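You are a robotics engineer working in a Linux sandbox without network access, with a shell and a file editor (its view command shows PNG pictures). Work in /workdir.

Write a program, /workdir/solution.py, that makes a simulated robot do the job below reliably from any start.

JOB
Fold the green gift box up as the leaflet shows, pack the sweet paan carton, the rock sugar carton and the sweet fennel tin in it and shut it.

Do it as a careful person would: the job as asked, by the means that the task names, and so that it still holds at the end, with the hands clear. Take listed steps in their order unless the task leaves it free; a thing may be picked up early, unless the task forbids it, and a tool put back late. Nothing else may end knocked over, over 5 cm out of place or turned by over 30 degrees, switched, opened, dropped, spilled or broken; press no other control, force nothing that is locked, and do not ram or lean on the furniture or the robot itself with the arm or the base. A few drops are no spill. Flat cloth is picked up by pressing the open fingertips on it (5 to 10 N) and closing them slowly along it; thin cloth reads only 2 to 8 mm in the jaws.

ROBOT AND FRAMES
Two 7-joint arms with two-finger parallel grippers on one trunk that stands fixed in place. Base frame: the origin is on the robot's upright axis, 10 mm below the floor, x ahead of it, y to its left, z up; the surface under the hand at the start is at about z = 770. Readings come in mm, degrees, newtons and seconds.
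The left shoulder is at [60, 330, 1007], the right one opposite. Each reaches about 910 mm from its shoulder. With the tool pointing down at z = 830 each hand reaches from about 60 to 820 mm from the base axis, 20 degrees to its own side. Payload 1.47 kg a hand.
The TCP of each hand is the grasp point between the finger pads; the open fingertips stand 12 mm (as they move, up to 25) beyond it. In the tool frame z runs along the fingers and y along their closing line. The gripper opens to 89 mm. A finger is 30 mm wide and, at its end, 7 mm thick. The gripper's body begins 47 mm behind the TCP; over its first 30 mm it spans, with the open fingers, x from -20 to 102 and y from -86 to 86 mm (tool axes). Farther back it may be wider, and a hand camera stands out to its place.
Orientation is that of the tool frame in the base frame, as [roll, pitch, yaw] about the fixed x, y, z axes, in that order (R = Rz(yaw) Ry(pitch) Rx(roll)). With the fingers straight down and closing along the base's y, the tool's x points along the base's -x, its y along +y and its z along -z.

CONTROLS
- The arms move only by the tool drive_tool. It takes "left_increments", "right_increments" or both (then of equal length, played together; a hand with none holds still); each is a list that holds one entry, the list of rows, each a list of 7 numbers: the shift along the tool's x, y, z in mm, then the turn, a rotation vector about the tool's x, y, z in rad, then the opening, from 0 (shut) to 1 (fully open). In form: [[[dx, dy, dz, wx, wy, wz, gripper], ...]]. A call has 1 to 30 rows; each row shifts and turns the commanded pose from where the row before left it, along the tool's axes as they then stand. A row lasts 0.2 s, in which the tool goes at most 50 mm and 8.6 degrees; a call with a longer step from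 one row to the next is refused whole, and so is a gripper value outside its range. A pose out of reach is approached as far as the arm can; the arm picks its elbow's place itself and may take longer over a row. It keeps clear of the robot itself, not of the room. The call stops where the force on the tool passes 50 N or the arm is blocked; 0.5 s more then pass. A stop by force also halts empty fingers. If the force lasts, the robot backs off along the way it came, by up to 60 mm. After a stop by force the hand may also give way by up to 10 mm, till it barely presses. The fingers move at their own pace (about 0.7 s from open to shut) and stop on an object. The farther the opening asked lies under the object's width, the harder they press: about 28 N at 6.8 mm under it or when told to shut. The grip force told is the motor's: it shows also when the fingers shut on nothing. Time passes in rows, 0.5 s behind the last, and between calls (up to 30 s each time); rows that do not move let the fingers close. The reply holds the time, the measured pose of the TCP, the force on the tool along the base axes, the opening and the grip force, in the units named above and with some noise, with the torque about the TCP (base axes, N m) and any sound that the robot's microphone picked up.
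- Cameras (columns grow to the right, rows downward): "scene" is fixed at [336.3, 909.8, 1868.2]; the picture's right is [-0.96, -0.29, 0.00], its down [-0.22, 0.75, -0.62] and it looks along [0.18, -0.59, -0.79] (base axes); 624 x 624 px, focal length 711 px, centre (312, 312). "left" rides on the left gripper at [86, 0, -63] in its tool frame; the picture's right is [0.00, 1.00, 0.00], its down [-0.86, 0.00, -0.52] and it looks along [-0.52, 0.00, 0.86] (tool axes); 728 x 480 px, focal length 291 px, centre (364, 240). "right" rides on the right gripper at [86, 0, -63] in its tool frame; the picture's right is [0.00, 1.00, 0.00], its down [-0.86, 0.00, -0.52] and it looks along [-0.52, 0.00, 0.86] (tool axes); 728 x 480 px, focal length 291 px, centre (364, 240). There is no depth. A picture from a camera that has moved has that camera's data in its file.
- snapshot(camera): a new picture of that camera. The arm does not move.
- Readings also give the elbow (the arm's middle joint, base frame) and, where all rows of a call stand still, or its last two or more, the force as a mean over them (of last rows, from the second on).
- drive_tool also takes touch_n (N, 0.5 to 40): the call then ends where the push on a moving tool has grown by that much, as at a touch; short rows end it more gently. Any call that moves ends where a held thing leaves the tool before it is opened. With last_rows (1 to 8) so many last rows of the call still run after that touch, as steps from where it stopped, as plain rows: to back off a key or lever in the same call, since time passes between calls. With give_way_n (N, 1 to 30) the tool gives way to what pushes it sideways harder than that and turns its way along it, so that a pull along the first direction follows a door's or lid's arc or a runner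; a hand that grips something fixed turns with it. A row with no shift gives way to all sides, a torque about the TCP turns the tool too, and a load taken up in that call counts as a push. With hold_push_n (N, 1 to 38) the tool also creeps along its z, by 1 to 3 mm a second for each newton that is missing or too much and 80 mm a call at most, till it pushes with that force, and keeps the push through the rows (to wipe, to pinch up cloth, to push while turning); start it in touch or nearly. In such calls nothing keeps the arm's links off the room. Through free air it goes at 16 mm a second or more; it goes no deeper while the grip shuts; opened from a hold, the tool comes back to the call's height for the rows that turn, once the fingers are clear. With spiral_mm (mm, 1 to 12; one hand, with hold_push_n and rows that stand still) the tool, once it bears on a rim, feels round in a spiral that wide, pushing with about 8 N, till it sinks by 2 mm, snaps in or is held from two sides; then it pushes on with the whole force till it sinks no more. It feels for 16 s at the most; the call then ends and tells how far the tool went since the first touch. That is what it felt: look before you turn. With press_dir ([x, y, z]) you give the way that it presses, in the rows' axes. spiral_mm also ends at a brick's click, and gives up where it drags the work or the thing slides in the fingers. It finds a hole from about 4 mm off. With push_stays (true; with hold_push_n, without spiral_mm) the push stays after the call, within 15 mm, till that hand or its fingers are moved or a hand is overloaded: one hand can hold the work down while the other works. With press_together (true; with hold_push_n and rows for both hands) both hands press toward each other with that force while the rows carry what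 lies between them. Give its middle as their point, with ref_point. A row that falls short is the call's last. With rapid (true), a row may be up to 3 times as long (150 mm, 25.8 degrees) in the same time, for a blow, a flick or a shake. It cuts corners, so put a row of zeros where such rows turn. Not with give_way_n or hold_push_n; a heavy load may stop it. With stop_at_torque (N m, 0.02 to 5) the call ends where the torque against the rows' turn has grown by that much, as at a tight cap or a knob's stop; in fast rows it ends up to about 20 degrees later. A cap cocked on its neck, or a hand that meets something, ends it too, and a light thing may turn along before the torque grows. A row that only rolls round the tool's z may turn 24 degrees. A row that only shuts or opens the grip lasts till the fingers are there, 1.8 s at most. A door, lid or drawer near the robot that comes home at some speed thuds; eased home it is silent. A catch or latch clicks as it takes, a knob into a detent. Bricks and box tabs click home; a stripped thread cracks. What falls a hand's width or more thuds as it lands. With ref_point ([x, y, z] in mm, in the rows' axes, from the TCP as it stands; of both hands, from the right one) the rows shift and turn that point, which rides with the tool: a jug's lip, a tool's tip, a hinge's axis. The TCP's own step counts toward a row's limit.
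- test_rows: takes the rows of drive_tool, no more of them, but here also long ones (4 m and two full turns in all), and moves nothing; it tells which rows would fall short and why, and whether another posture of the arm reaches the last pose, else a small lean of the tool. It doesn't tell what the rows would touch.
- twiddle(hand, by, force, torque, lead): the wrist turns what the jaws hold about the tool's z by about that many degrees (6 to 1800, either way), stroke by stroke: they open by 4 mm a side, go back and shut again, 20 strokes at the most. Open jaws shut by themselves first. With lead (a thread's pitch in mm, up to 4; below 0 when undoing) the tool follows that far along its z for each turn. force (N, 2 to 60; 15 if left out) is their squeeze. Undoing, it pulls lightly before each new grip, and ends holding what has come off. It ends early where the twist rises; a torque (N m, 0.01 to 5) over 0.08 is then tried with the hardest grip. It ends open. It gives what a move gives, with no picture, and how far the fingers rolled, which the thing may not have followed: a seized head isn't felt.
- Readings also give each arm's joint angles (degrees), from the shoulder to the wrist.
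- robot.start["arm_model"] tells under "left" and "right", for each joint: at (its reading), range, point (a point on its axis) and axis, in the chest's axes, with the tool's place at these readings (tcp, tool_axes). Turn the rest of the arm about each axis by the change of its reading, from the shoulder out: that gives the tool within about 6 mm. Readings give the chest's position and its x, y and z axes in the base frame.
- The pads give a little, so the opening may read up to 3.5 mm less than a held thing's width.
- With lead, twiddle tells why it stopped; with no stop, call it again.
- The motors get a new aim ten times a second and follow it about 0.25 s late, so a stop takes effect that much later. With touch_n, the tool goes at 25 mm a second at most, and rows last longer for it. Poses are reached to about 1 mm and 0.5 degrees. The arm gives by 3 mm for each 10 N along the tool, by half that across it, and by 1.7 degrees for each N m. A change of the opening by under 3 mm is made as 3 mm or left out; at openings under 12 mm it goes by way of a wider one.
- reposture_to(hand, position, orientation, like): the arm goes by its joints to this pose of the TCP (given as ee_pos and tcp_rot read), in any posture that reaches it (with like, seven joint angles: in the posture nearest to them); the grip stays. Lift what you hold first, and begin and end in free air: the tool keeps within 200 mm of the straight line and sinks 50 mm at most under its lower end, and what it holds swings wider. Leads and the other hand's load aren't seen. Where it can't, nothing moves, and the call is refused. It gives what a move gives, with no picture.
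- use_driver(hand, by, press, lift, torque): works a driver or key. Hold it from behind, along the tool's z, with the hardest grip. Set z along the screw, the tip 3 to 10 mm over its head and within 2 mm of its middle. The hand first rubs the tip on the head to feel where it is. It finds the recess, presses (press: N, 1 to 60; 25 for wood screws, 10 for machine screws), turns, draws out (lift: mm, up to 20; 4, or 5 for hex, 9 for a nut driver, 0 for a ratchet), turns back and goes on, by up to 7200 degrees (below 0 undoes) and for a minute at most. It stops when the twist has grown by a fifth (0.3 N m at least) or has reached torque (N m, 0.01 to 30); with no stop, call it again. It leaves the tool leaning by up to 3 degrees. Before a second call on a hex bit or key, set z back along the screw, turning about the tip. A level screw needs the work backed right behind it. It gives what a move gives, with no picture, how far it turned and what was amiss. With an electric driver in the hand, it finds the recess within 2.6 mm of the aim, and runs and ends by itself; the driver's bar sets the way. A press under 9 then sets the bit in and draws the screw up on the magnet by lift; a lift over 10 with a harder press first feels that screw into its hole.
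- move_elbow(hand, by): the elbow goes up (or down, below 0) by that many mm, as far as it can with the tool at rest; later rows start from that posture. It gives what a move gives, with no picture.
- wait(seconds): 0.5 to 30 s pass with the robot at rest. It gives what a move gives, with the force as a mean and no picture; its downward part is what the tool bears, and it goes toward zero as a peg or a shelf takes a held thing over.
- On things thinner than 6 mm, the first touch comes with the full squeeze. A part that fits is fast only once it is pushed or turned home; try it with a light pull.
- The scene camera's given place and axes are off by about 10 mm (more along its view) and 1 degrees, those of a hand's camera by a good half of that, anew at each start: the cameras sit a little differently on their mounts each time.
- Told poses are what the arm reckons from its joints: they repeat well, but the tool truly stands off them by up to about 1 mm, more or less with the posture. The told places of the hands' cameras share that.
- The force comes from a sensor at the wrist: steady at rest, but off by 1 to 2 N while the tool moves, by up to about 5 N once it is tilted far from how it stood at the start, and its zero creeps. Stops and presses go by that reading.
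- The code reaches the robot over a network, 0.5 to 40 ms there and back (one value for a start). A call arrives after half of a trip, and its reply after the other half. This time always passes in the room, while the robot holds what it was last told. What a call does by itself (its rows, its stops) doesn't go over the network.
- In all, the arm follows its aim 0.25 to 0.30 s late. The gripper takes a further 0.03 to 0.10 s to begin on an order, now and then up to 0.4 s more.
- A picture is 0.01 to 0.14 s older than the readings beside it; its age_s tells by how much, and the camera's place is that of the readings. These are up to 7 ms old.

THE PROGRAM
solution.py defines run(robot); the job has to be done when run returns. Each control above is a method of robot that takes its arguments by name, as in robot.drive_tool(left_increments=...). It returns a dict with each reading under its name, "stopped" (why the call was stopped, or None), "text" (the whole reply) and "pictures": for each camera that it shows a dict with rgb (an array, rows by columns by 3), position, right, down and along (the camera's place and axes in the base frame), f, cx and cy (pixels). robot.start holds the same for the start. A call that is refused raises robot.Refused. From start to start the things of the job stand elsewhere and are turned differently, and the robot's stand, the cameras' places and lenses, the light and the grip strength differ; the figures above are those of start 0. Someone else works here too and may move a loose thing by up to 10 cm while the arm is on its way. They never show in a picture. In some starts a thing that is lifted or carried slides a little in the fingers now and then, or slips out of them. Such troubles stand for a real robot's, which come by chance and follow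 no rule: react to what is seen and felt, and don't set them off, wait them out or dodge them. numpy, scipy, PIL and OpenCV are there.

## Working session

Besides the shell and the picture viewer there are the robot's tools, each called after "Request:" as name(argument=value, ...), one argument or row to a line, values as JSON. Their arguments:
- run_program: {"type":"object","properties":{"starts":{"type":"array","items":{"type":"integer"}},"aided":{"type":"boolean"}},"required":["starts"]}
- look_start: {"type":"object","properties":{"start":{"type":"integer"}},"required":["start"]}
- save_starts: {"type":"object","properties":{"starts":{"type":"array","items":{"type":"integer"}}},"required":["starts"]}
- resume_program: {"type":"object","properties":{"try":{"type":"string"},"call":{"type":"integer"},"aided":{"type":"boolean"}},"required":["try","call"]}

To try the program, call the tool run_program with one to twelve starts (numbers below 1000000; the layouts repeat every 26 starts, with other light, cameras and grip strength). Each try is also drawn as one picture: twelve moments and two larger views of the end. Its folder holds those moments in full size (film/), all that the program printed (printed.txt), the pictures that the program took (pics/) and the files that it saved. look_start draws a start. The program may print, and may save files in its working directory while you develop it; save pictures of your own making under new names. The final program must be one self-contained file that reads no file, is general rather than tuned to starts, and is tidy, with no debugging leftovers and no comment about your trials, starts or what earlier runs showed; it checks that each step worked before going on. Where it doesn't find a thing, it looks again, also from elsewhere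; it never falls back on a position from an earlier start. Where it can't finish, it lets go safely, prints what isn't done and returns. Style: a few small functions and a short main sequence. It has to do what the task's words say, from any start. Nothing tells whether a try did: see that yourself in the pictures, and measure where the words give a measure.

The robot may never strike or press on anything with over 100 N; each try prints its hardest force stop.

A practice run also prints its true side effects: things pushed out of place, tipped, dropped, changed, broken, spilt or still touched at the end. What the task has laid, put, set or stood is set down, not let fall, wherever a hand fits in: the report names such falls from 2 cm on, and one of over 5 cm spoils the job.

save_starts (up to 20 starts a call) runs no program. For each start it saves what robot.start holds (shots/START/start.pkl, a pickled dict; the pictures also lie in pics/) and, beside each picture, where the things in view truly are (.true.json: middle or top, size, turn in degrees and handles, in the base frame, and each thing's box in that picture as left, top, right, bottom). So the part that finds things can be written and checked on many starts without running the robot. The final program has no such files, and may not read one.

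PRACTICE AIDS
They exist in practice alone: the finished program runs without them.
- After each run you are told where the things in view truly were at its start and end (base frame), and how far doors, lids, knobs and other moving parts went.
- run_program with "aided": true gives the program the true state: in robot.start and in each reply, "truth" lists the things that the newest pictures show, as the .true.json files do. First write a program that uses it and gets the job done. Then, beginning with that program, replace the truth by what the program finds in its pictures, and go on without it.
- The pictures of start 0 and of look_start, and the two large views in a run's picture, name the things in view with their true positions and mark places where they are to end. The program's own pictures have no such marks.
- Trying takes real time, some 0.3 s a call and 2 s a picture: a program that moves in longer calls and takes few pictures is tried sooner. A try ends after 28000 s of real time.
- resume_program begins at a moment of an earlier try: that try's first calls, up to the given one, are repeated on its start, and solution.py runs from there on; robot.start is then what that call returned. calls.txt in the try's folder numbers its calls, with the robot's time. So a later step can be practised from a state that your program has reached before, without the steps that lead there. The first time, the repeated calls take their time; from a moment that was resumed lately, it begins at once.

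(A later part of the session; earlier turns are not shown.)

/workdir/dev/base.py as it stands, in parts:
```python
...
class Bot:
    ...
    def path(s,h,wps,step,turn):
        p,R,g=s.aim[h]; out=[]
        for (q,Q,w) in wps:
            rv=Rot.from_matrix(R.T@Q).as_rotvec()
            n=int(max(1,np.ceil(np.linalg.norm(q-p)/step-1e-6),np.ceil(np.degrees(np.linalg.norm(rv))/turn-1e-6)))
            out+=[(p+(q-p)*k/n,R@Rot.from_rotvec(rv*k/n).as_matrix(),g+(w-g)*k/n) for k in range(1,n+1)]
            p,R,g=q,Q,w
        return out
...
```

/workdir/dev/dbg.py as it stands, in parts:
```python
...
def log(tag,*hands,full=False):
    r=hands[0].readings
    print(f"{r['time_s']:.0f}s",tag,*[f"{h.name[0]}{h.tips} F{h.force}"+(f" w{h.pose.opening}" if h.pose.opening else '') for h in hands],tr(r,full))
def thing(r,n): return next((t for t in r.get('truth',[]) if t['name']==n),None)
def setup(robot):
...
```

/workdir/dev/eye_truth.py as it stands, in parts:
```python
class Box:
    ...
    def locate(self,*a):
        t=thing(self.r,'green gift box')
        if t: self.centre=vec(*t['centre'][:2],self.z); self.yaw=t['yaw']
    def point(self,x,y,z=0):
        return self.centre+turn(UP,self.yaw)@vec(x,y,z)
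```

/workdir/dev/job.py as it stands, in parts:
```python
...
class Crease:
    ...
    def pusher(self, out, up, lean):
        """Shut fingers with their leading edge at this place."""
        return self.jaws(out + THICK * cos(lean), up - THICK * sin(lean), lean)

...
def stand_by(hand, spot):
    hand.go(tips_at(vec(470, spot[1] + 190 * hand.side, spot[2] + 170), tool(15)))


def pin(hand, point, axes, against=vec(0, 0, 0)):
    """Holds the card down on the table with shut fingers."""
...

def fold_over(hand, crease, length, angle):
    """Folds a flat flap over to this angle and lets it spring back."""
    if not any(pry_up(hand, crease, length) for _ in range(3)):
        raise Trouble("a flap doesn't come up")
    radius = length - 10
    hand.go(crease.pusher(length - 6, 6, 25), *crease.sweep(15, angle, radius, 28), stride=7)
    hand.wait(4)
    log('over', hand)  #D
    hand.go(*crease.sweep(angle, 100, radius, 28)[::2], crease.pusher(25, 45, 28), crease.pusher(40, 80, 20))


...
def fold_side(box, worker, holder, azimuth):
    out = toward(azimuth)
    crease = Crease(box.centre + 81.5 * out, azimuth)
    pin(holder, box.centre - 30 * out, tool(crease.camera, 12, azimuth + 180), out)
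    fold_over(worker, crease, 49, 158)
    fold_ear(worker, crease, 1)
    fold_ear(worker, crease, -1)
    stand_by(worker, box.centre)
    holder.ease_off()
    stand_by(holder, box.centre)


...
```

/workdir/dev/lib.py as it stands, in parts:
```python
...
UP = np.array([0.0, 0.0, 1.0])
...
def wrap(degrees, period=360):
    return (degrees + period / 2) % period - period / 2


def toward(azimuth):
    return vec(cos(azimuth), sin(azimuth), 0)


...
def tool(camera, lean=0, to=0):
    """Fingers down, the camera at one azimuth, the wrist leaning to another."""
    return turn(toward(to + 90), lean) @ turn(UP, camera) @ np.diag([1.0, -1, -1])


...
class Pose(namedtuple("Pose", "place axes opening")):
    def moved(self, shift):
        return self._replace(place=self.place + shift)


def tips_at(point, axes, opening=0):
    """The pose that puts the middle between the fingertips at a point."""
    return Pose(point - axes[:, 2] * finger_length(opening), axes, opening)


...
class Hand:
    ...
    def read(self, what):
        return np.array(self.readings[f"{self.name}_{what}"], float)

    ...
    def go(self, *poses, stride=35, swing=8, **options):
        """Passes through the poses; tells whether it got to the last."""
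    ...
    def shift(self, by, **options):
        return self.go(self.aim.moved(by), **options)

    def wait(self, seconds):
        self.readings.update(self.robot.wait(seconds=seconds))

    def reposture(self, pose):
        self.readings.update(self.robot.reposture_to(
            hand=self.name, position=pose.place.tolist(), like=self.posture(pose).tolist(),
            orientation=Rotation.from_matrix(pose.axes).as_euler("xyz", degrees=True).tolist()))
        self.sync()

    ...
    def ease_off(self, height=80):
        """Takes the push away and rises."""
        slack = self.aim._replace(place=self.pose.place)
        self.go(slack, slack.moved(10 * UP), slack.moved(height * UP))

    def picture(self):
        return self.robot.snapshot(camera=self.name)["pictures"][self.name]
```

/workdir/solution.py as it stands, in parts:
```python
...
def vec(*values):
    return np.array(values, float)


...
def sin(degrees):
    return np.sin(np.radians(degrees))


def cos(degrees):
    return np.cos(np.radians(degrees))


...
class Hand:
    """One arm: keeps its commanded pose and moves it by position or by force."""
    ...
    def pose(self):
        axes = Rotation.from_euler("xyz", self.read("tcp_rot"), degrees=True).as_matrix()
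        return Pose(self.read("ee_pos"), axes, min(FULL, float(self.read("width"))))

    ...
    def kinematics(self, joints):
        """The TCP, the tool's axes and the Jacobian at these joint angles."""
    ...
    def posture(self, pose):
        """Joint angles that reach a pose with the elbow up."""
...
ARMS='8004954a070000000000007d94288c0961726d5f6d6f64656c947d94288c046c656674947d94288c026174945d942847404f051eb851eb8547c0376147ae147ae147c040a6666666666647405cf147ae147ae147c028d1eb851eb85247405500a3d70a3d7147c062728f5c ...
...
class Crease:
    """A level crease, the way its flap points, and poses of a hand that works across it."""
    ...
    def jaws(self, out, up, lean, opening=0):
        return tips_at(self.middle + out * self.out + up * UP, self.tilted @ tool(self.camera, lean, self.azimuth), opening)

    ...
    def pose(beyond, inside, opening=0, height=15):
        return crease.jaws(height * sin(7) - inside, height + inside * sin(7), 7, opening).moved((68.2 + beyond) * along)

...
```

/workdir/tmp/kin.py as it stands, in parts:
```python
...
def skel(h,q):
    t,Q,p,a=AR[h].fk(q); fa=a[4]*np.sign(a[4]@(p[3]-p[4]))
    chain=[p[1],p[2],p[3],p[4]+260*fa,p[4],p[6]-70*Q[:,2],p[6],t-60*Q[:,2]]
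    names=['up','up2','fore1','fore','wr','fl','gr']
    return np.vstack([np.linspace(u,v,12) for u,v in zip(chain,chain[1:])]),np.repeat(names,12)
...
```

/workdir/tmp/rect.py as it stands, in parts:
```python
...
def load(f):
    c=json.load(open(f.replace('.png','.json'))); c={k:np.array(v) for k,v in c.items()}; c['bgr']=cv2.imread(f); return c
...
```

Request:
resume_program(
  try="033_start17",
  call=81,
  aided=true,
)

```text
start 17: the program ran to its end; ended at 210 s after 22 calls; force stops 0; side effects: none; picture: runs/038_start17/film.png
truly, at the start (base frame, mm): green gift box middle [563.0, 159.0, 754.0], turned 75.0 degrees; sweet paan carton middle [587.0, -141.0, 771.0], turned -122.0 degrees; green gift box inside top [561.0, 159.0, 755.0], turned 75.0 degrees; rock sugar carton middle [525.0, -85.0, 770.0], turned -122.0 degrees; sweet fennel tin middle [476.0, -182.0, 770.0], turned -122.0 degrees; sweets board middle [534.0, -150.0, 756.0], turned -122.0 degrees; green gift box back wall middle [469.0, 183.0, 754.0], turned to -0.0 degrees (shut 90.0, open 0.0); green gift box lid middle [381.0, 206.0, 754.0], turned to -0.0 degrees (shut 90.0, open 0.0); green gift box left side middle [536.0, 56.0, 754.0], turned to -0.0 degrees (shut 90.0, open 0.0); green gift box left back ear middle [443.0, 80.0, 754.0], turned to 0.0 degrees (shut 90.0, open 0.0); green gift box left lid wing middle [354.0, 114.0, 754.0], turned to 0.0 degrees (shut 90.0, open 0.0); green gift box right lid wing middle [403.0, 299.0, 754.0], turned to 0.0 degrees (shut 90.0, open 0.0); green gift box right back ear middle [497.0, 285.0, 754.0], turned to 0.0 degrees (shut 90.0, open 0.0); green gift box lid flap middle [298.0, 228.0, 754.0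], turned to -0.0 degrees (shut 90.0, open 0.0); green gift box left front ear middle [630.0, 31.0, 754.0], turned to -0.0 degrees (shut 90.0, open 0.0); green gift box right side middle [589.0, 261.0, 754.0], turned to -0.0 degrees (shut 90.0, open 0.0)
truly, at the end (base frame, mm): green gift box middle [485.0, 202.0, 754.0], turned 105.0 degrees; sweet paan carton middle [587.0, -141.0, 771.0], turned -122.0 degrees; green gift box inside top [483.0, 202.0, 755.0], turned 105.0 degrees; sweet fennel tin middle [476.0, -182.0, 770.0], turned -122.0 degrees; green gift box wall top middle [551.0, 220.0, 803.0], turned to 90.8 degrees (shut 90.0, open 0.0); green gift box inner wall middle [548.0, 219.0, 778.0], turned to 88.4 degrees (shut 90.0, open 0.0); green gift box front wall middle [554.0, 221.0, 778.0], turned to 89.4 degrees (shut 90.0, open 0.0); green gift box right front ear middle [538.0, 271.0, 778.0], turned to 89.6 degrees (shut 90.0, open 0.0); green gift box left front ear middle [565.0, 169.0, 778.0], turned to 89.6 degrees (shut 90.0, open 0.0); green gift box right side middle [464.0, 281.0, 778.0], turned to 89.5 degrees (shut 90.0, open 0.0); green gift box left side middle [506.0, 123.0, 778.0], turned to 89.5 degrees (shut 90.0, open 0.0); green gift box right back ear middle [406.0, 237.0, 778.0], turned to 91.0 degrees (shut 90.0, open 0.0); green gift box left back ear middle [434.0, 133.0, 778.0], turned to 92.0 degrees (shut 90.0, open 0.0); green gift box back wall middle [392.0, 178.0, 754.0], turned to 0.0 degrees (shut 90.0, open 0.0); green gift box lid middle [304.0, 154.0, 754.0], turned to -0.1 degrees (shut 90.0, open 0.0); green gift box right lid wing middle [277.0, 246.0, 754.0], turned to 0.0 degrees (shut 90.0, open 0.0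)
truly, parts that move: green gift box back wall turns from 90 (shut) to 0 (open) degrees: -0 at the start, -0.6 to 0.1 on the way, 0 at the end; green gift box lid turns from 90 (shut) to 0 (open) degrees: -0 at the start, -0.1 to -0 on the way, -0.1 at the end; green gift box left side turns from 90 (shut) to 0 (open) degrees: -0 at the start, -0 to 89.5 on the way, 89.5 at the end; green gift box left back ear turns from 90 (shut) to 0 (open) degrees: 0 at the start, 0 to 92.1 on the way, 92 at the end; green gift box left lid wing turns from 90 (shut) to 0 (open) degrees: 0 at the start, 0 to 0.1 on the way, 0.1 at the end; green gift box right lid wing turns from 90 (shut) to 0 (open) degrees: 0 at the start, 0 to 0 on the way, 0 at the end; green gift box right back ear turns from 90 (shut) to 0 (open) degrees: 0 at the start, 0 to 91 on the way, 91 at the end; green gift box lid flap turns from 90 (shut) to 0 (open) degrees: -0 at the start, -0 to -0 on the way, -0 at the end
176s L l[615.8 249.7 793.9] F[ 3.5 -1.6  1.3] Fwall:2 [486, 199, 754] y107 t0 in:63 top:17
180s up l[523.9 227.  820.1] F[ 0.7 -1.3  2.1] Fwall:84 in:69 top:16
185s rolled l[542.6 231.9 789.9] F[-7.4 -0.1 12.8] w31.2 r[463.3 189.2 757.7] F[-3.9  0.4 21.1] Fwall:90 LFear:90 Lside:84 RFear:90 Rside:85 in:116 top:21
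187s deep l[543.1 231.2 773. ] F[-5.6 -2.2 10.4] w30.8 r[463.4 189.2 757.7] F[-3.9  0.4 21.4] Lside:86 Rside:86 top:39
189s shut l[547.5 232.4 768. ] F[ 0.5 -2.8  0.7] w9.6 r[463.8 189.4 757.6] F[-3.9  0.1 21.7] Fwall:91 Lside:88 Rside:88 [487, 199, 754] y107 t0 in:122 top:58
192s over l[547.  232.6 768.4] F[-0.6 -0.3  2. ] w9.2 r[565.9 165.5 811. ] F[-0.2  0.4 -1. ] Bwall:-1 Fwall:90 [485, 202, 754] y105 t0 in:120 top:59
193s 13 l[546.6 233.1 767.3] F[-0.5 -0.1 -0.4] w14.4 Bwall:0 [487, 203, 754] y105 t0 in:121 top:51
2.3
194s 9 l[546.7 233.1 767.3] F[-0.3 -0.1 -0.2] w12.0 [485, 203, 754] y104 t0 top:54
3.7
197s 8 l[546.8 233.5 767. ] F[ 0.9  0.5 -0.3] w9.6 r[565.  165.4 807.7] F[-1.  -1.9  8.1] [485, 202, 754] y105 t0 in:120 top:59
198s 18 l[546.6 233.5 766.7] F[ 0.7  1.3 -0.3] w9.2 r[565.  165.7 807.3] F[ 0.3 -1.9 17.9] in:119 top:61
   !! ['heard: click, click']
199s 28 l[546.6 233.5 766.7] F[ 0.7  1.7 -0.2] w9.6 r[564.3 165.7 805.2] F[-0.2 -5.  26.3] Lside:89 Rside:89 [484, 202, 754] y105 t0 in:99 top:81
202s w l[546.5 233.5 766.7] F[ 0.7  2.  -0.3] w9.6 r[564.3 165.8 805.2] F[-0.1 -4.9 26.3] 
   !! ['stopped in row 3 (left hand): the held thing left the tool; the commanded pose is now the measured one']
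206s 36 l[546.5 232.7 768.4] F[ 0.5  1.2 -1.6] w9.6 r[563.6 165.5 804. ] F[ 2.  -5.3 35. ] in:89 top:92
207s 0 l[546.7 232.7 768.4] F[-2.3  0.7 -0.2] w9.6 Lside:90 Rside:90 in:88
27.7
209s off l[547.6 232.6 768.5] F[-0.2  0.1  0.8] w9.6 r[561.8 164.9 841.8] F[-0.3  0.1 -1.1] [485, 202, 754] y105 t0
210s open l[547.1 233.4 767.3] F[-0.3 -0.2 -0.1] w24.4 Fwall:89 top:91
```

```bash
cd /workdir && cp dev/t18.py dev/t18_ok.py
tail -3 runs/038_start17/calls.txt
cat > tmp/k2.py <<'EOF'
import sys; sys.path.insert(0,'/workdir')
from solution import *
R=pickle.loads(bytes.fromhex(ARMS))
for n in ('left','right'): R.update({n+'_ee_pos':[0,0,0],n+'_width':0})
LH,RH=Hand(None,'left',R),Hand(None,'right',R)
def ik(h,p):
    q=h.posture(p); t,a,_=h.kinematics(q); m=np.minimum(q-h.model['range'][:,0],h.model['range'][:,1]-q)
    return f"{np.round(q).astype(int)} e{np.linalg.norm(t-p.place):.0f} m{m.min():.0f}"
if __name__=='__main__':
  for yaw in (60,30,15):
    for B in ((520,260),(600,240),(680,260)):
        c=Crease(vec(*B,760),yaw-90,60)
        for t in (42,88):
            print(yaw,B,t,ik(LH,c.jaws(139.7*cos(t)-20*sin(t),139.7*sin(t)+20*cos(t),-t)))
EOF
python3 tmp/k2.py
```

```text
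101 209.8 s drive_tool
102 209.8 s snapshot
103 209.8 s snapshot
60 (520, 260) 42 [ 15   7   0 133  93  10 -14] e0 m48
60 (520, 260) 88 [-16   1   0 165 133  79 -80] e0 m16
60 (600, 240) 42 [ 15  19   0 118  78  10   0] e0 m63
60 (600, 240) 88 [ -8  11   0 151 140  74 -78] e0 m30
60 (680, 260) 42 [  9  31   0 102  62  15  13] e0 m79
60 (680, 260) 88 [ -8  21   0 134 138  69 -74] e0 m37
30 (520, 260) 42 [  7   6   0 133  70  35 -21] e0 m48
30 (520, 260) 88 [-29  17   0 141  90  88 -69] e0 m40
30 (600, 240) 42 [  8  19   0 116  65  36 -14] e0 m65
30 (600, 240) 88 [-21  25   0 128  98  84 -64] e0 m53
30 (680, 260) 42 [ 4 32  0 97 58 41 -8] e0 m84
30 (680, 260) 88 [-19  36   0 111  98  82 -57] e0 m70
15 (520, 260) 42 [  4   7   0 130  61  46 -27] e0 m51
15 (520, 260) 88 [-29  26   0 126  77  95 -63] e0 m55
15 (600, 240) 42 [  5  20   0 112  58  48 -21] e0 m69
15 (600, 240) 88 [-22  35   0 112  83  92 -57] e0 m69
15 (680, 260) 42 [  2  34   0  92  53  54 -16] e0 m84
15 (680, 260) 88 [-21  46   0  92  84  93 -49] e0 m72
```

```bash
cd /workdir && cat > tmp/k3.py <<'EOF'
import sys; sys.path.insert(0,'/workdir/tmp')
import kin
from k2 import *
def gap(pl,pr):
    A,n=kin.skel(kin.L,LH.posture(pl)); B,m=kin.skel(kin.Rr,RH.posture(pr)); D=np.linalg.norm(A[:,None]-B[None],axis=2)[:-12,:-12]
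    return D.min()
def margin(h,p):
    q=h.posture(p); t,a,_=h.kinematics(q); m=np.minimum(q-h.model['range'][:,0],h.model['range'][:,1]-q); m[3]=min(m[3],q[3]-25)
    return m.min() if np.linalg.norm(t-p.place)<2 else -99
if __name__=='__main__':
  for W in ((430,250),(430,350),(500,200),(500,300),(570,250),(570,330)):
    s=str(W)
    for az in (0,30,45,60,120,135,150,-120,-135,-150):
        C=vec(*W,760); c=Crease(C+77*toward(az),az); pn=tips_at(C-30*toward(az),tool(c.camera,12,az+180))
        ps=[c.pusher(40,0,-3),c.pusher(-30,10,10),c.pusher(44,6,28)]
        w,h=(LH,RH) if az>=0 else (RH,LH)
        s+=f" |{az}: {min(gap(*((p,pn) if az>=0 else (pn,p))) for p in ps):.0f} {min(margin(w,p) for p in ps):.0f} {margin(h,pn):.0f}"
    print(s)
EOF
python3 tmp/k3.py
```

```text
(430, 250) |0: 112 55 55 |30: 130 50 47 |45: 140 47 67 |60: 149 42 69 |120: 149 18 52 |135: 149 8 43 |150: 149 2 31 |-120: 146 52 41 |-135: 135 10 45 |-150: 124 -4 48
(430, 350) |0: 114 53 -99 |30: 122 51 28 |45: 129 49 34 |60: 139 45 36 |120: 154 25 -99 |135: 157 17 -99 |150: 154 7 -99 |-120: 134 43 43 |-135: 124 27 46 |-150: 114 8 48
(500, 200) |0: 109 18 58 |30: 134 47 57 |45: 146 61 69 |60: 149 58 69 |120: 149 28 48 |135: 149 21 37 |150: 149 20 23 |-120: 149 55 57 |-135: 141 25 61 |-150: 128 2 65
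(500, 300) |0: 105 27 6 |30: 125 43 34 |45: 136 56 38 |60: 147 58 39 |120: 154 34 -99 |135: 155 24 -99 |150: 149 17 -99 |-120: 142 45 57 |-135: 130 39 60 |-150: 118 13 64
(570, 250) |0: 88 -99 13 |30: 128 -99 34 |45: 142 28 37 |60: 149 51 36 |120: 157 43 -99 |135: 154 34 -99 |150: 145 29 -99 |-120: 149 43 73 |-135: 137 44 78 |-150: 121 23 74
(570, 330) |0: 93 -99 -99 |30: 145 -99 -99 |45: 156 13 -99 |60: 168 41 -99 |120: 187 49 -99 |135: 181 38 -99 |150: 168 30 -99 |-120: 153 -99 74 |-135: 138 -99 77 |-150: 129 -99 74
```

```bash
cd /workdir && cat tmp/rect.py tmp/top.py; python3 - <<'EOF'
import json,numpy as np
for n in range(26):
    T={}
    for c in ('scene','left','right'):
        j=json.load(open(f'/workdir/shots/{n}/pics/000_{c}.true.json'))
        for t in (j if isinstance(j,list) else j.get('things',j)): T[t['name']]=t
    g=lambda k:(np.round(T[k]['centre'][:2]).astype(int).tolist(),round(T[k].get('yaw',0))) if k in T else None
    print(n,g('green gift box'),g('sweets board'),[g(k) and g(k)[0] for k in ('sweet paan carton','rock sugar carton','sweet fennel tin')])
EOF
```

```text
import json,cv2,numpy as np
def load(f):
    c=json.load(open(f.replace('.png','.json'))); c={k:np.array(v) for k,v in c.items()}; c['bgr']=cv2.imread(f); return c
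def proj(c,P):
    d=P-c['position']; z=d@c['along']; return np.stack([c['cx']+c['f']*(d@c['right'])/z, c['cy']+c['f']*(d@c['down'])/z],-1)
def rect(c,C,yaw,z,s=3,xr=(-160,160),yr=(-200,320)):
    xs=np.arange(xr[0],xr[1],1/s); ys=np.arange(yr[1],yr[0],-1/s); X,Y=np.meshgrid(xs,ys); a=np.radians(yaw)
    P=np.stack([C[0]+X*np.cos(a)-Y*np.sin(a),C[1]+X*np.sin(a)+Y*np.cos(a),X*0+z],-1)
    uv=proj(c,P).astype(np.float32)-0.5
    return cv2.remap(c['bgr'],uv[...,0],uv[...,1],cv2.INTER_CUBIC)
if __name__=='__main__':
    ims=[]
    for f in ['018','022']:
        im=rect(load(f'runs/004_start0/pics/{f}_left.png'),[575.7,216.8],59.4,773)
        ims.append(im)
    a=rect(load(f'runs/004_start0/pics/035_left.png'),[575.7,216.8],59.4,773); ims[1][:600]=a[:600]
    for im in ims:
        for x in range(-160,160,20):
            for y in range(-200,320,20):
                cv2.circle(im,((x+160)*3,(320-y)*3),1+(x%100==0 and y%100==0)*2,(0,255,255),-1)
    cv2.imwrite('tmp/m.jpg',np.hstack(ims))
import sys; sys.path.insert(0,'tmp')
from rect import *
ims=[]
for s in range(26):
    T={t['name']:t for t in json.load(open(f'shots/{s}/pics/000_scene.true.json'))['things']}
    z=T['green gift box']['centre'][2]
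    o=None
    for cam in ('scene','left'):
        im=rect(load(f'shots/{s}/pics/000_{cam}.png'),[0,0],-90,z,s=0.3,xr=(-850,450),yr=(200,1000))
        o=im if o is None else np.where(o.sum(2,keepdims=True)>0,o,im)
    for x in range(200,1000,100):
        for y in range(-400,850,100):
            cv2.circle(o,(int((850-y)*.3),int((1000-x)*.3)),3 if (x,y)==(500,0) else 1,(0,255,255),-1)
    cv2.circle(o,(int((850+330)*.3),int((1000-60)*.3)),int(800*.3),(255,0,0),1); cv2.putText(o,str(s),(4,20),0,0.7,(0,255,255),2); ims.append(o)
ims+=[ims[0]*0]*4
cv2.imwrite('tmp/m.jpg',np.vstack([np.hstack(ims[i:i+5]) for i in range(0,30,5)]))
0 ([576, 217], 59) ([481, -134], 23) [[433, -111], [451, -192], [547, -142]]
1 ([549, 304], -68) ([603, -68], 171) [[632, -114], [659, -35], [551, -28]]
2 ([552, 244], -177) ([488, -195], 130) [[480, -248], [552, -207], [475, -131]]
3 ([472, 152], -113) None [[534, -188], [616, -207], [610, -98]]
4 ([539, 257], -111) ([589, -112], 9) [[548, -78], [546, -161], [651, -135]]
5 ([562, 253], -53) ([619, -153], -128) [[672, -150], [617, -88], [557, -178]]
6 ([684, 100], 29) ([583, -210], 52) [[530, -213], [585, -275], [644, -184]]
7 ([542, 253], 58) ([445, -132], -138) [[498, -138], [454, -67], [380, -147]]
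8 ([594, 138], 28) ([480, -204], -174) [[519, -241], [525, -157], [419, -179]]
9 ([563, 159], -2) ([556, -180], 73) [[508, -202], [582, -240], [604, -134]]
10 ([585, 132], 4) ([590, -185], -53) [[601, -133], [526, -170], [599, -250]]
11 ([595, 251], -128) ([449, 7], -116) [[500, 21], [433, 71], [394, -31]]
12 ([584, 288], 6) ([548, -119], 152) [[560, -171], [612, -105], [512, -63]]
13 ([560, 256], -68) ([457, -29], 81) [[412, -57], [490, -85], [497, 24]]
14 ([669, 254], 50) ([624, -99], 62) [[572, -111], [638, -163], [680, -63]]
15 ([566, 304], -173) ([512, -248], 121) [[496, -298], [574, -269], [510, -182]]
16 ([549, 304], -102) ([576, 2], -141) [[628, -7], [589, 66], [511, -9]]
17 ([563, 159], 75) ([534, -150], -122) [[587, -141], [525, -85], [476, -182]]
18 ([543, 227], 56) ([607, -58], -11) [[581, -12], [550, -89], [658, -100]]
19 ([640, 165], 41) ([534, -222], -7) [[504, -178], [479, -257], [587, -260]]
20 ([594, 232], -87) ([648, -29], -159) [[695, -54], [679, 28], [582, -21]]
21 ([547, 120], -103) ([473, -181], 3) [[436, -143], [425, -225], [532, -210]]
22 ([582, 174], -94) ([573, -192], -107) [[621, -170], [547, -132], [525, -238]]
23 ([618, 381], 29) ([528, 87], -180) [[564, 47], [578, 129], [470, 119]]
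24 ([575, 242], -66) ([567, -220], 47) [[514, -218], [564, -285], [629, -198]]
25 ([603, 228], 34) ([572, -142], 156) [[587, -193], [635, -124], [532, -89]]
```

```bash
cd /workdir && python3 tmp/top.py && python3 -c "
import cv2; im=cv2.imread('/workdir/tmp/m.jpg'); print(im.shape); cv2.imwrite('/workdir/tmp/m.png',im)"
```

```text
(1440, 1950, 3)
```

View /workdir/tmp/m.jpg

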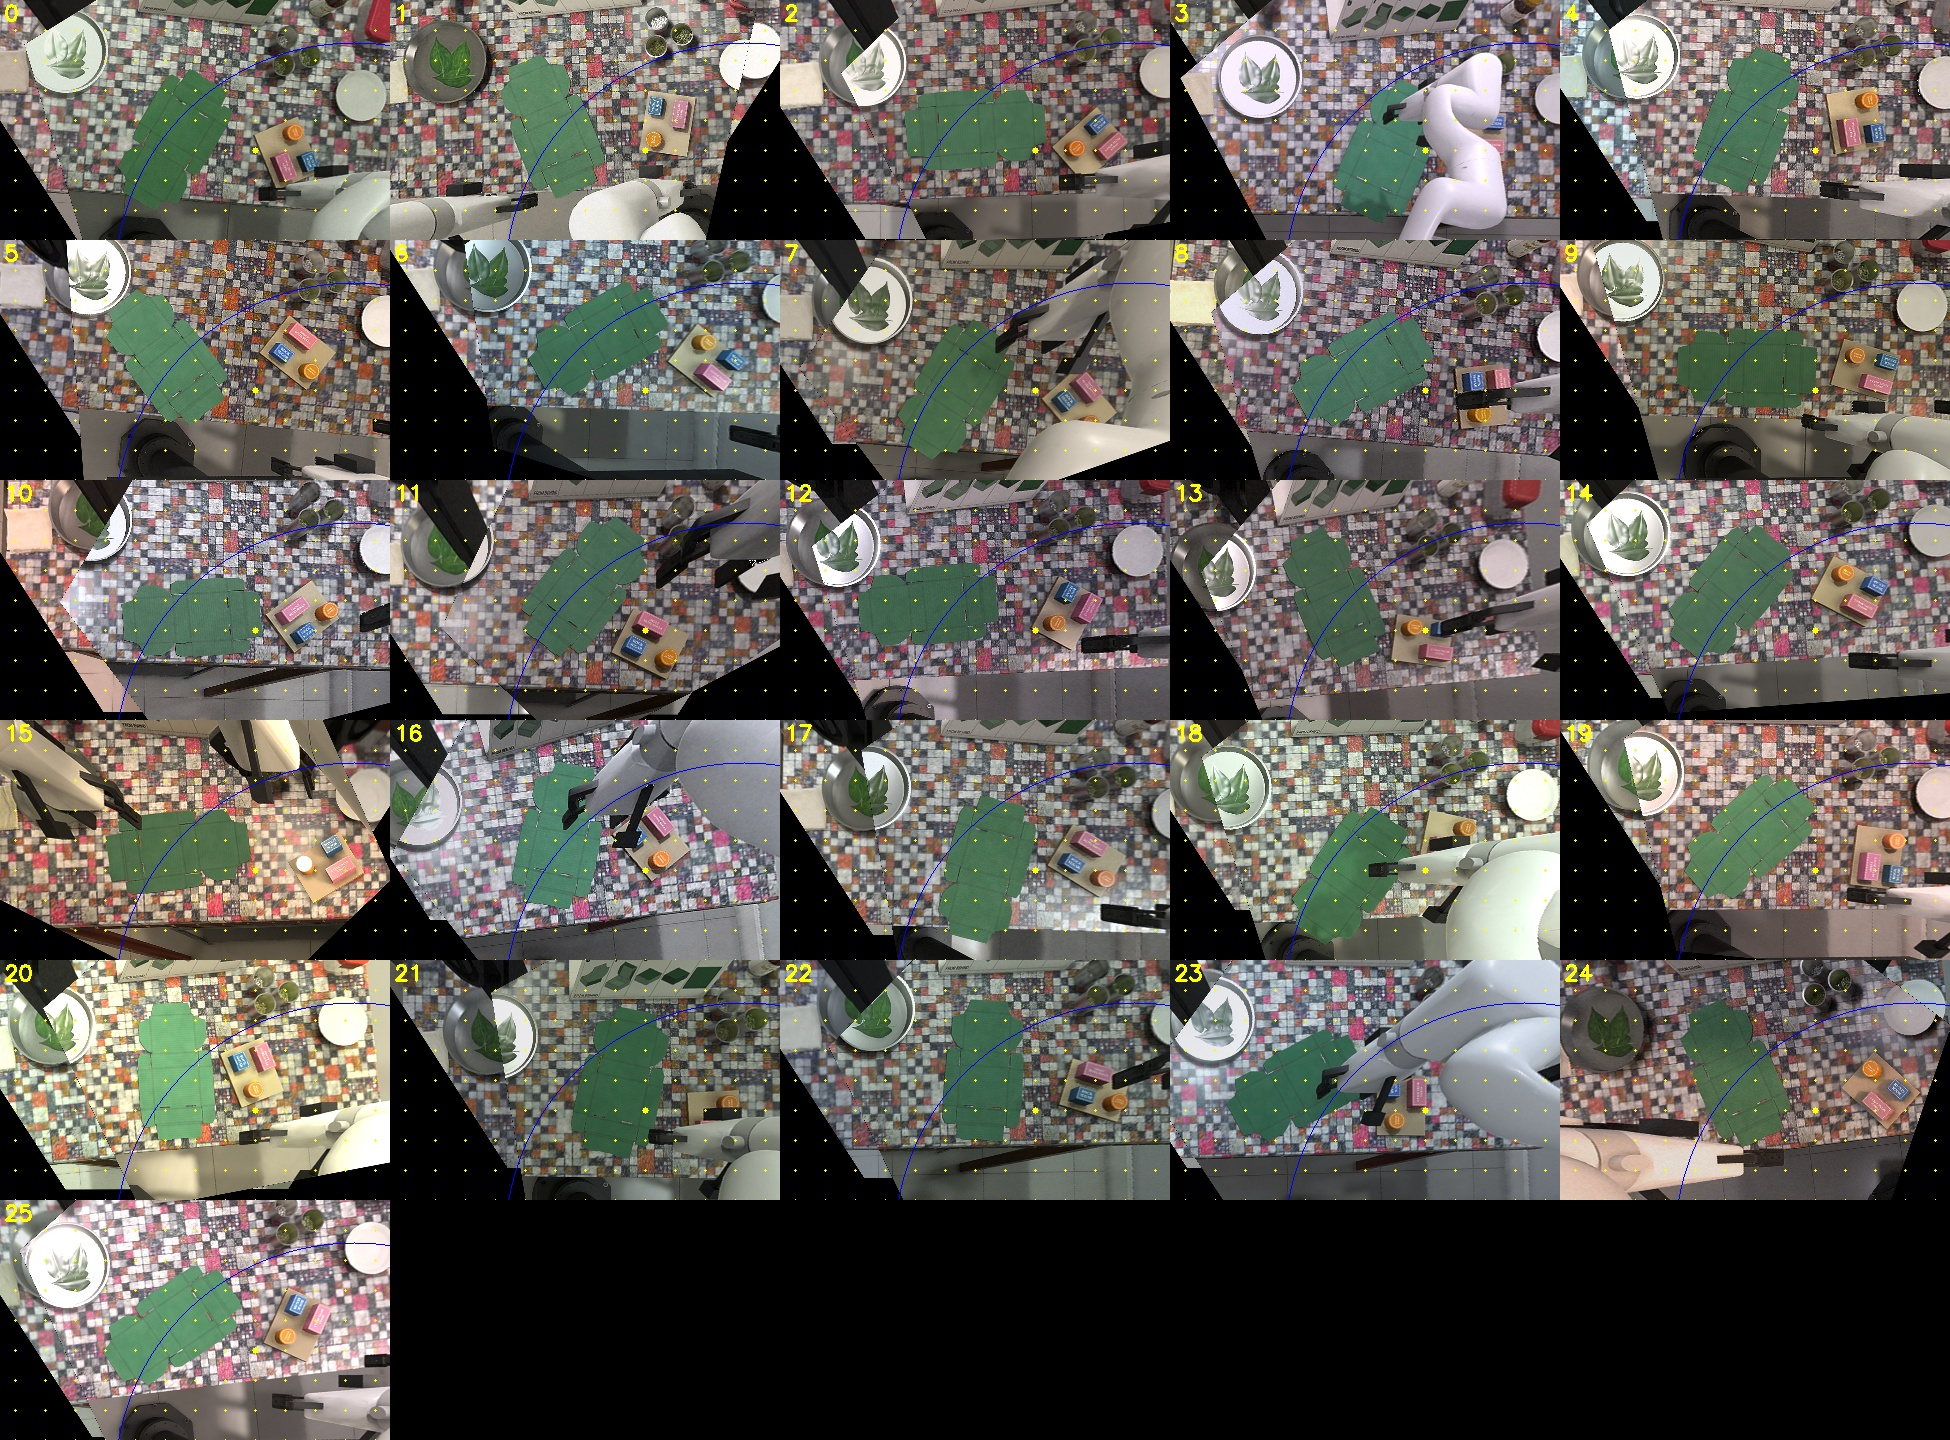

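```bash
cd /workdir && python3 - <<'EOF'
s=open('dev/job.py').read()
s=s.replace("def fold_over(hand, crease, length, angle):","def fold_over(hand, crease, length, angle, dwell):").replace("hand.wait(4)","hand.wait(dwell)").replace("fold_over(worker, crease, 49, 158)","fold_over(worker, crease, 49, 158, 4)")
open('dev/job.py','w').write(s)
EOF
cat > dev/t20.py <<'EOF'
def on_front_wall(centre,yaw,tipped=0,opening=0,h=20):
    c=Crease(centre+71.5*toward(yaw+90),yaw-90,yaw)
    return c.jaws(139.7*cos(tipped)-h*sin(tipped),1.5+139.7*sin(tipped)+h*cos(tipped),-tipped,opening)
def run(robot):
    left,right=setup(robot); box=Box(left,752.0)
    stand_by(right,box.centre-vec(0,100,0))
    left.go(on_front_wall(box.centre,box.yaw,0,30),*[on_front_wall(box.centre,box.yaw)]*3); log('grip',left)
    W=vec(500,260,box.z); T=W-187*toward(150)
    left.go(on_front_wall(T,60),stride=15,swing=4); log('moved',left)
    left.go(*[on_front_wall(T,60,t) for t in np.linspace(0,90,16)]); log('tipped',left); print(left.read('joint angles'))
    left.wait(6); log('w',left)
    for t in (70,55,47):
        left.go(on_front_wall(T,60,t+7),on_front_wall(T,60,t),swing=5); log(t,left)
    left.go(*[on_front_wall(T,60,47,40)]*3); log('open',left)
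    left.go(on_front_wall(T,60,47,40,75)); log('out',left); left.shift(60*UP)
    stand_by(left,W); left.picture(); left.wait(.5); print(thing(left.readings,'green gift box lid')); log('free',left,full=True)
    box.centre=T; box.yaw=60
    pin(right,box.point(-25,175),tool(-30,25,-105),toward(105))
    print(thing(left.readings,'green gift box lid'))
    fold_over(left,Crease(box.point(77,200),60),40,164,2); log('wing',left)
    stand_by(left,W)
    fold_over(left,Crease(box.point(0,253.7),150),40,160,1); log('flap',left)
    stand_by(left,W); right.ease_off(); stand_by(right,W)
    pin(left,box.point(25,185),tool(-30,12,60),toward(-120))
    fold_over(right,Crease(box.point(-77,200),-120),40,164,2); log('wing',right)
    stand_by(right,W); left.ease_off(); stand_by(left,W); left.picture(); right.picture(); left.wait(.5); log('end',left,full=True)
EOF
./mk t20
```

```text
(no output)
```

Request:
resume_program(
  try="038_start17",
  call=101,
  aided=true,
)

```text
start 17: the program crashed; ended at 308 s after 54 calls; force stops 0; side effects: giftbox lid is still touched; picture: runs/039_start17/film.png
truly, at the start (base frame, mm): green gift box middle [563.0, 159.0, 754.0], turned 75.0 degrees; sweet paan carton middle [587.0, -141.0, 771.0], turned -122.0 degrees; green gift box inside top [561.0, 159.0, 755.0], turned 75.0 degrees; rock sugar carton middle [525.0, -85.0, 770.0], turned -122.0 degrees; sweet fennel tin middle [476.0, -182.0, 770.0], turned -122.0 degrees; sweets board middle [534.0, -150.0, 756.0], turned -122.0 degrees; green gift box back wall middle [469.0, 183.0, 754.0], turned to -0.0 degrees (shut 90.0, open 0.0); green gift box lid middle [381.0, 206.0, 754.0], turned to -0.0 degrees (shut 90.0, open 0.0); green gift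 box left side middle [536.0, 56.0, 754.0], turned to -0.0 degrees (shut 90.0, open 0.0); green gift box left back ear middle [443.0, 80.0, 754.0], turned to 0.0 degrees (shut 90.0, open 0.0); green gift box left lid wing middle [354.0, 114.0, 754.0], turned to 0.0 degrees (shut 90.0, open 0.0); green gift box right lid wing middle [403.0, 299.0, 754.0], turned to 0.0 degrees (shut 90.0, open 0.0); green gift box right back ear middle [497.0, 285.0, 754.0], turned to 0.0 degrees (shut 90.0, open 0.0); green gift box lid flap middle [298.0, 228.0, 754.0], turned to -0.0 degrees (shut 90.0, open 0.0); green gift box left front ear middle [630.0, 31.0, 754.0], turned to -0.0 degrees (shut 90.0, open 0.0); green gift box right side middle [589.0, 261.0, 754.0], turned to -0.0 degrees (shut 90.0, open 0.0)
truly, at the end (base frame, mm): green gift box middle [647.0, 176.0, 801.0], turned 60.0 degrees; sweet paan carton middle [587.0, -141.0, 771.0], turned -122.0 degrees; green gift box inside top [646.0, 177.0, 801.0], turned 60.0 degrees; rock sugar carton middle [525.0, -85.0, 770.0], turned -122.0 degrees; sweet fennel tin middle [476.0, -182.0, 770.0], turned -122.0 degrees; green gift box lid middle [501.0, 261.0, 754.0], turned to -0.0 degrees (shut 90.0, open 0.0); green gift box right lid wing middle [537.0, 329.0, 772.0], turned to 89.9 degrees (shut 90.0, open 0.0); green gift box lid flap middle [442.0, 295.0, 774.0], turned to 86.7 degrees (shut 90.0, open 0.0); green gift box back wall middle [579.0, 215.0, 754.0], turned to 40.9 degrees (shut 90.0, open 0.0); green gift box right back ear middle [616.0, 257.0, 774.0], turned to 89.6 degrees (shut 90.0, open 0.0); green gift box left lid wing middle [450.0, 180.0, 754.0], turned to 0.2 degrees (shut 90.0, open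 0.0); green gift box left back ear middle [562.0, 163.0, 775.0], turned to 90.7 degrees (shut 90.0, open 0.0); green gift box right side middle [675.0, 255.0, 819.0], turned to 89.5 degrees (shut 90.0, open 0.0); green gift box left side middle [592.0, 113.0, 819.0], turned to 89.5 degrees (shut 90.0, open 0.0); green gift box wall top middle [664.0, 166.0, 883.0], turned to 88.4 degrees (shut 90.0, open 0.0); green gift box front wall middle [680.0, 157.0, 866.0], turned to 89.4 degrees (shut 90.0, open 0.0)
truly, parts that move: green gift box back wall turns from 90 (shut) to 0 (open) degrees: -0 at the start, -0.6 to 88 on the way, 40.9 at the end; green gift box lid turns from 90 (shut) to 0 (open) degrees: -0 at the start, -0.1 to 1.4 on the way, -0 at the end; green gift box left side turns from 90 (shut) to 0 (open) degrees: -0 at the start, -0 to 89.5 on the way, 89.5 at the end; green gift box left back ear turns from 90 (shut) to 0 (open) degrees: 0 at the start, 0 to 92.1 on the way, 90.7 at the end; green gift box left lid wing turns from 90 (shut) to 0 (open) degrees: 0 at the start, 0 to 0.2 on the way, 0.2 at the end; green gift box right lid wing turns from 90 (shut) to 0 (open) degrees: 0 at the start, 0 to 160.4 on the way, 89.9 at the end; green gift box right back ear turns from 90 (shut) to 0 (open) degrees: 0 at the start, 0 to 91 on the way, 89.6 at the end; green gift box lid flap turns from 90 (shut) to 0 (open) degrees: -0 at the start, -0 to 159.6 on the way, 86.7 at the end
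215s grip l[551.2 219.8 773. ] F[-0.2 -0.1 -0.2] w9.6 Fwall:90 in:90
218s moved l[721.1 132.4 773. ] F[-0.9 -0.4  0.6] w9.6 [662, 167, 754] y60 t0
222s tipped l[582.5 212.7 895. ] F[-0.5 -0.3  2. ] w9.6 Bwall:87 LBear:91 RBear:90 [599, 204, 826] y60 t89 lid:1 top:90
[-49.2  61.4  43.9 145.7 -42.1 -73.4  51.6]
228s w l[583.3 212.4 894.3] F[-0.7 -0.5  1.5] w9.6 Bwall:88 [599, 203, 826] y60 t89 lid:0
230s 70 l[625.8 187.6 891.5] F[-0.5 -0.9  1.3] w9.6 Bwall:69 [621, 191, 821] y60 t69
232s 55 l[655.7 170.9 879.5] F[-0.2 -0.5 -0.1] w9.6 Bwall:54 [636, 183, 812] y60 t55
233s 47 l[670.1 162.2 869.4] F[-0.5 -0.6  0. ] w9.6 Bwall:46 [643, 179, 806] y60 t47
234s open l[669.7 162.6 870. ] F[-0.2 -0.5 -0.1] w39.6 Bwall:41 Fwall:89 [647, 176, 801] y60 t41 in:91 top:88
235s out l[635.1 182.3 907.5] F[-0.4 -0.4  0.4] w39.6 
{'name': 'green gift box lid', 'centre': [500.0, 261.0, 754.0], 'moves': 'turns', 'axis': [0.5, 0.87, 0.0], 'pivot': [558.0, 228.0, 754.0], 'now': 0.0, 'shut_open': [90.0, 0.0]}
240s free l[469.5 450.4 922.6] F[-0.4 -0.3 -0.2] Bwall:41 Fwall:89 LBear:91 LFear:90 Lside:90 Lwing:0 RBear:90 Rside:90 Rwing:0 [647, 176, 801] y60 t41 flap:0 lid:0 top:88
248s pin r[496.6 231.1 756.2] F[ 0.7 -7.5 24.7] 
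{'name': 'green gift box lid', 'centre': [500.0, 261.0, 754.0], 'moves': 'turns', 'axis': [0.5, 0.87, 0.0], 'pivot': [558.0, 228.0, 754.0], 'now': 0.0, 'shut_open': [90.0, 0.0]}
258s edge l[550.  374.8 752.3] F[6.3 8.2 0.7] 
261s pried l[544.4 365.3 777. ] F[ 4.1 10.7  4.4] Rwing:41
270s over l[516.  315.  763.3] F[-0.5  0.3  4.1] Rwing:160
272s wing l[548.7 373.7 830.4] F[-0.4 -0.3 -0.3] Rwing:90
281s edge l[401.2 316.3 752.2] F[-16.1   6.2  19. ] 
284s pried l[411.3 310.5 776.9] F[-11.9   7.5   6.9] flap:40
293s over l[460.8 281.7 763.3] F[-2.6  0.5  3.1] [648, 176, 801] y60 t41 flap:160
295s flap l[401.3 315.8 829.6] F[-0.5  0.  -0.4] flap:87
Traceback (most recent call last):
  File "solution.py", line 378, in run
    pin(left,box.point(25,185),tool(-30,12,60),toward(-120))
    ~~~^^^^^^^^^^^^^^^^^^^^^^^^^^^^^^^^^^^^^^^^^^^^^^^^^^^^^
  File "solution.py", line 269, in pin
    raise Trouble("the card can't be held down")
<run_path>.Trouble: the card can't be held down
```

```bash
cd /workdir; tail -14 runs/039_start17/calls.txt; python3 - <<'EOF'
import json
for t in json.load(open('/workdir/shots/17/pics/000_scene.true.json'))['things']:
    if 'gift box' not in t['name'] or 'inside' in t['name']: print(t)
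s=open('/workdir/dev/job.py').read()
s=s.replace('''    hand.go(tips_at(vec(470, spot[1] + 190 * hand.side, spot[2] + 170), tool(15)))
''','''    pose = tips_at(vec(470, spot[1] + 190 * hand.side, spot[2] + 210), tool(15))
    hand.go(pose)
    if abs(hand.posture(pose) - hand.read("joint angles")).max() > 25:
        print('reposture', hand.read("joint angles"))  #D
        hand.reposture(pose)
''')
open('/workdir/dev/job.py','w').write(s)
EOF
```

```text
142 286.5 s drive_tool
143 291.1 s drive_tool
144 292.6 s wait
145 294.7 s drive_tool
146 296.7 s drive_tool
147 298.2 s drive_tool
148 300.1 s drive_tool
149 303.0 s drive_tool
150 303.8 s drive_tool
151 304.5 s drive_tool
152 305.3 s drive_tool
153 306.0 s drive_tool
154 306.8 s drive_tool
155 307.5 s drive_tool
{'name': 'sweet paan carton', 'centre': [587.0, -141.0, 771.0], 'size': [90.0, 46.0, 21.0], 'yaw': -122.0, 'tilt': 0, 'foot_top_z': [760.0, 781.0], 'box': [328, 258, 372, 293]}
{'name': 'green gift box inside', 'top': [561.0, 159.0, 755.0], 'size': [136.0, 106.0], 'yaw': 75.0}
{'name': 'rock sugar carton', 'centre': [525.0, -85.0, 770.0], 'size': [58.0, 42.0, 20.0], 'yaw': -122.0, 'tilt': 0, 'foot_top_z': [760.0, 780.0], 'box': [360, 280, 395, 309]}
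{'name': 'sweet fennel tin', 'centre': [476.0, -182.0, 770.0], 'size': [54.0, 54.0, 20.0], 'yaw': -122.0, 'tilt': 0, 'foot_top_z': [760.0, 780.0], 'box': [392, 258, 418, 280]}
{'name': 'sweets board', 'centre': [534.0, -150.0, 756.0], 'size': [200.0, 160.0, 8.0], 'yaw': -122.0, 'tilt': 0, 'foot_top_z': [752.0, 760.0], 'box': [315, 246, 434, 321]}
```

```bash
cd /workdir && cat > dev/t21.py <<'EOF'
def on_front_wall(centre,yaw,tipped=0,opening=0,h=20):
    c=Crease(centre+71.5*toward(yaw+90),yaw-90,yaw)
    return c.jaws(139.7*cos(tipped)-h*sin(tipped),1.5+139.7*sin(tipped)+h*cos(tipped),-tipped,opening)
def run(robot):
    left,right=setup(robot); box=Box(left,752.0)
    W=vec(501,261,box.z); T=W-187*toward(150); box.centre=T; box.yaw=60
    stand_by(left,W)
    pin(left,box.point(25,185),tool(-30,12,60),toward(-120))
    fold_over(right,Crease(box.point(-77,200),-120),40,168,2); log('wing',right)
    stand_by(right,W-vec(0,150,0)); left.ease_off(130)
    left.go(on_front_wall(T,60,41,45,85).moved(40*UP),on_front_wall(T,60,41,45,85),on_front_wall(T,60,41,45)); left.go(*[on_front_wall(T,60,41)]*4); log('grip',left)
    P=vec(500,170,box.z)
    left.go(*[on_front_wall(T+(P-T)*t,60-50*t,41*(1-t)) for t in np.linspace(0,1,14)]); log('down',left)
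    left.go(*[on_front_wall(P,10,0,40)]*3); left.go(on_front_wall(P,10,0,40,220)); log('free',left); stand_by(left,P+vec(0,100,0)); box.locate()
    for name,(x,y),dyaw,w,(px,py) in (('sweet paan carton',(587,-141),0,46,(-36,2)),('rock sugar carton',(525,-85),90,58,(28,31)),('sweet fennel tin',(476,-182),0,54,(28,-21))):
        ax=tool(15+wrap(-122+dyaw-15,180)); p=vec(x,y,760+9)
        right.go(tips_at(p+120*UP,ax,w+22),tips_at(p+20*UP,ax,w+22),tips_at(p,ax,w+22))
        right.go(tips_at(p,ax,w+6),*[tips_at(p,ax,w-3)]*3); log('grip %.1f'%right.read('grip_force'),right)
        ax2=tool(box.yaw+90); q=box.point(px,py,3+9)
        right.go(tips_at(p+110*UP,ax,w-3),tips_at(q+110*UP,ax2,w-3)); right.picture()
        right.go(tips_at(q+12*UP,ax2,w-3)); right.go(tips_at(q-3*UP,ax2,w-3),stride=2,touch_n=3); log('set',right)
        h=right.tips; right.go(*[tips_at(h,ax2,w+6)]*3); right.shift(110*UP); print(thing(right.readings,name))
    stand_by(right,box.centre); right.picture(); left.picture(); left.wait(.5); log('end',left,full=True)
EOF
./mk t21
```

```text
(no output)
```

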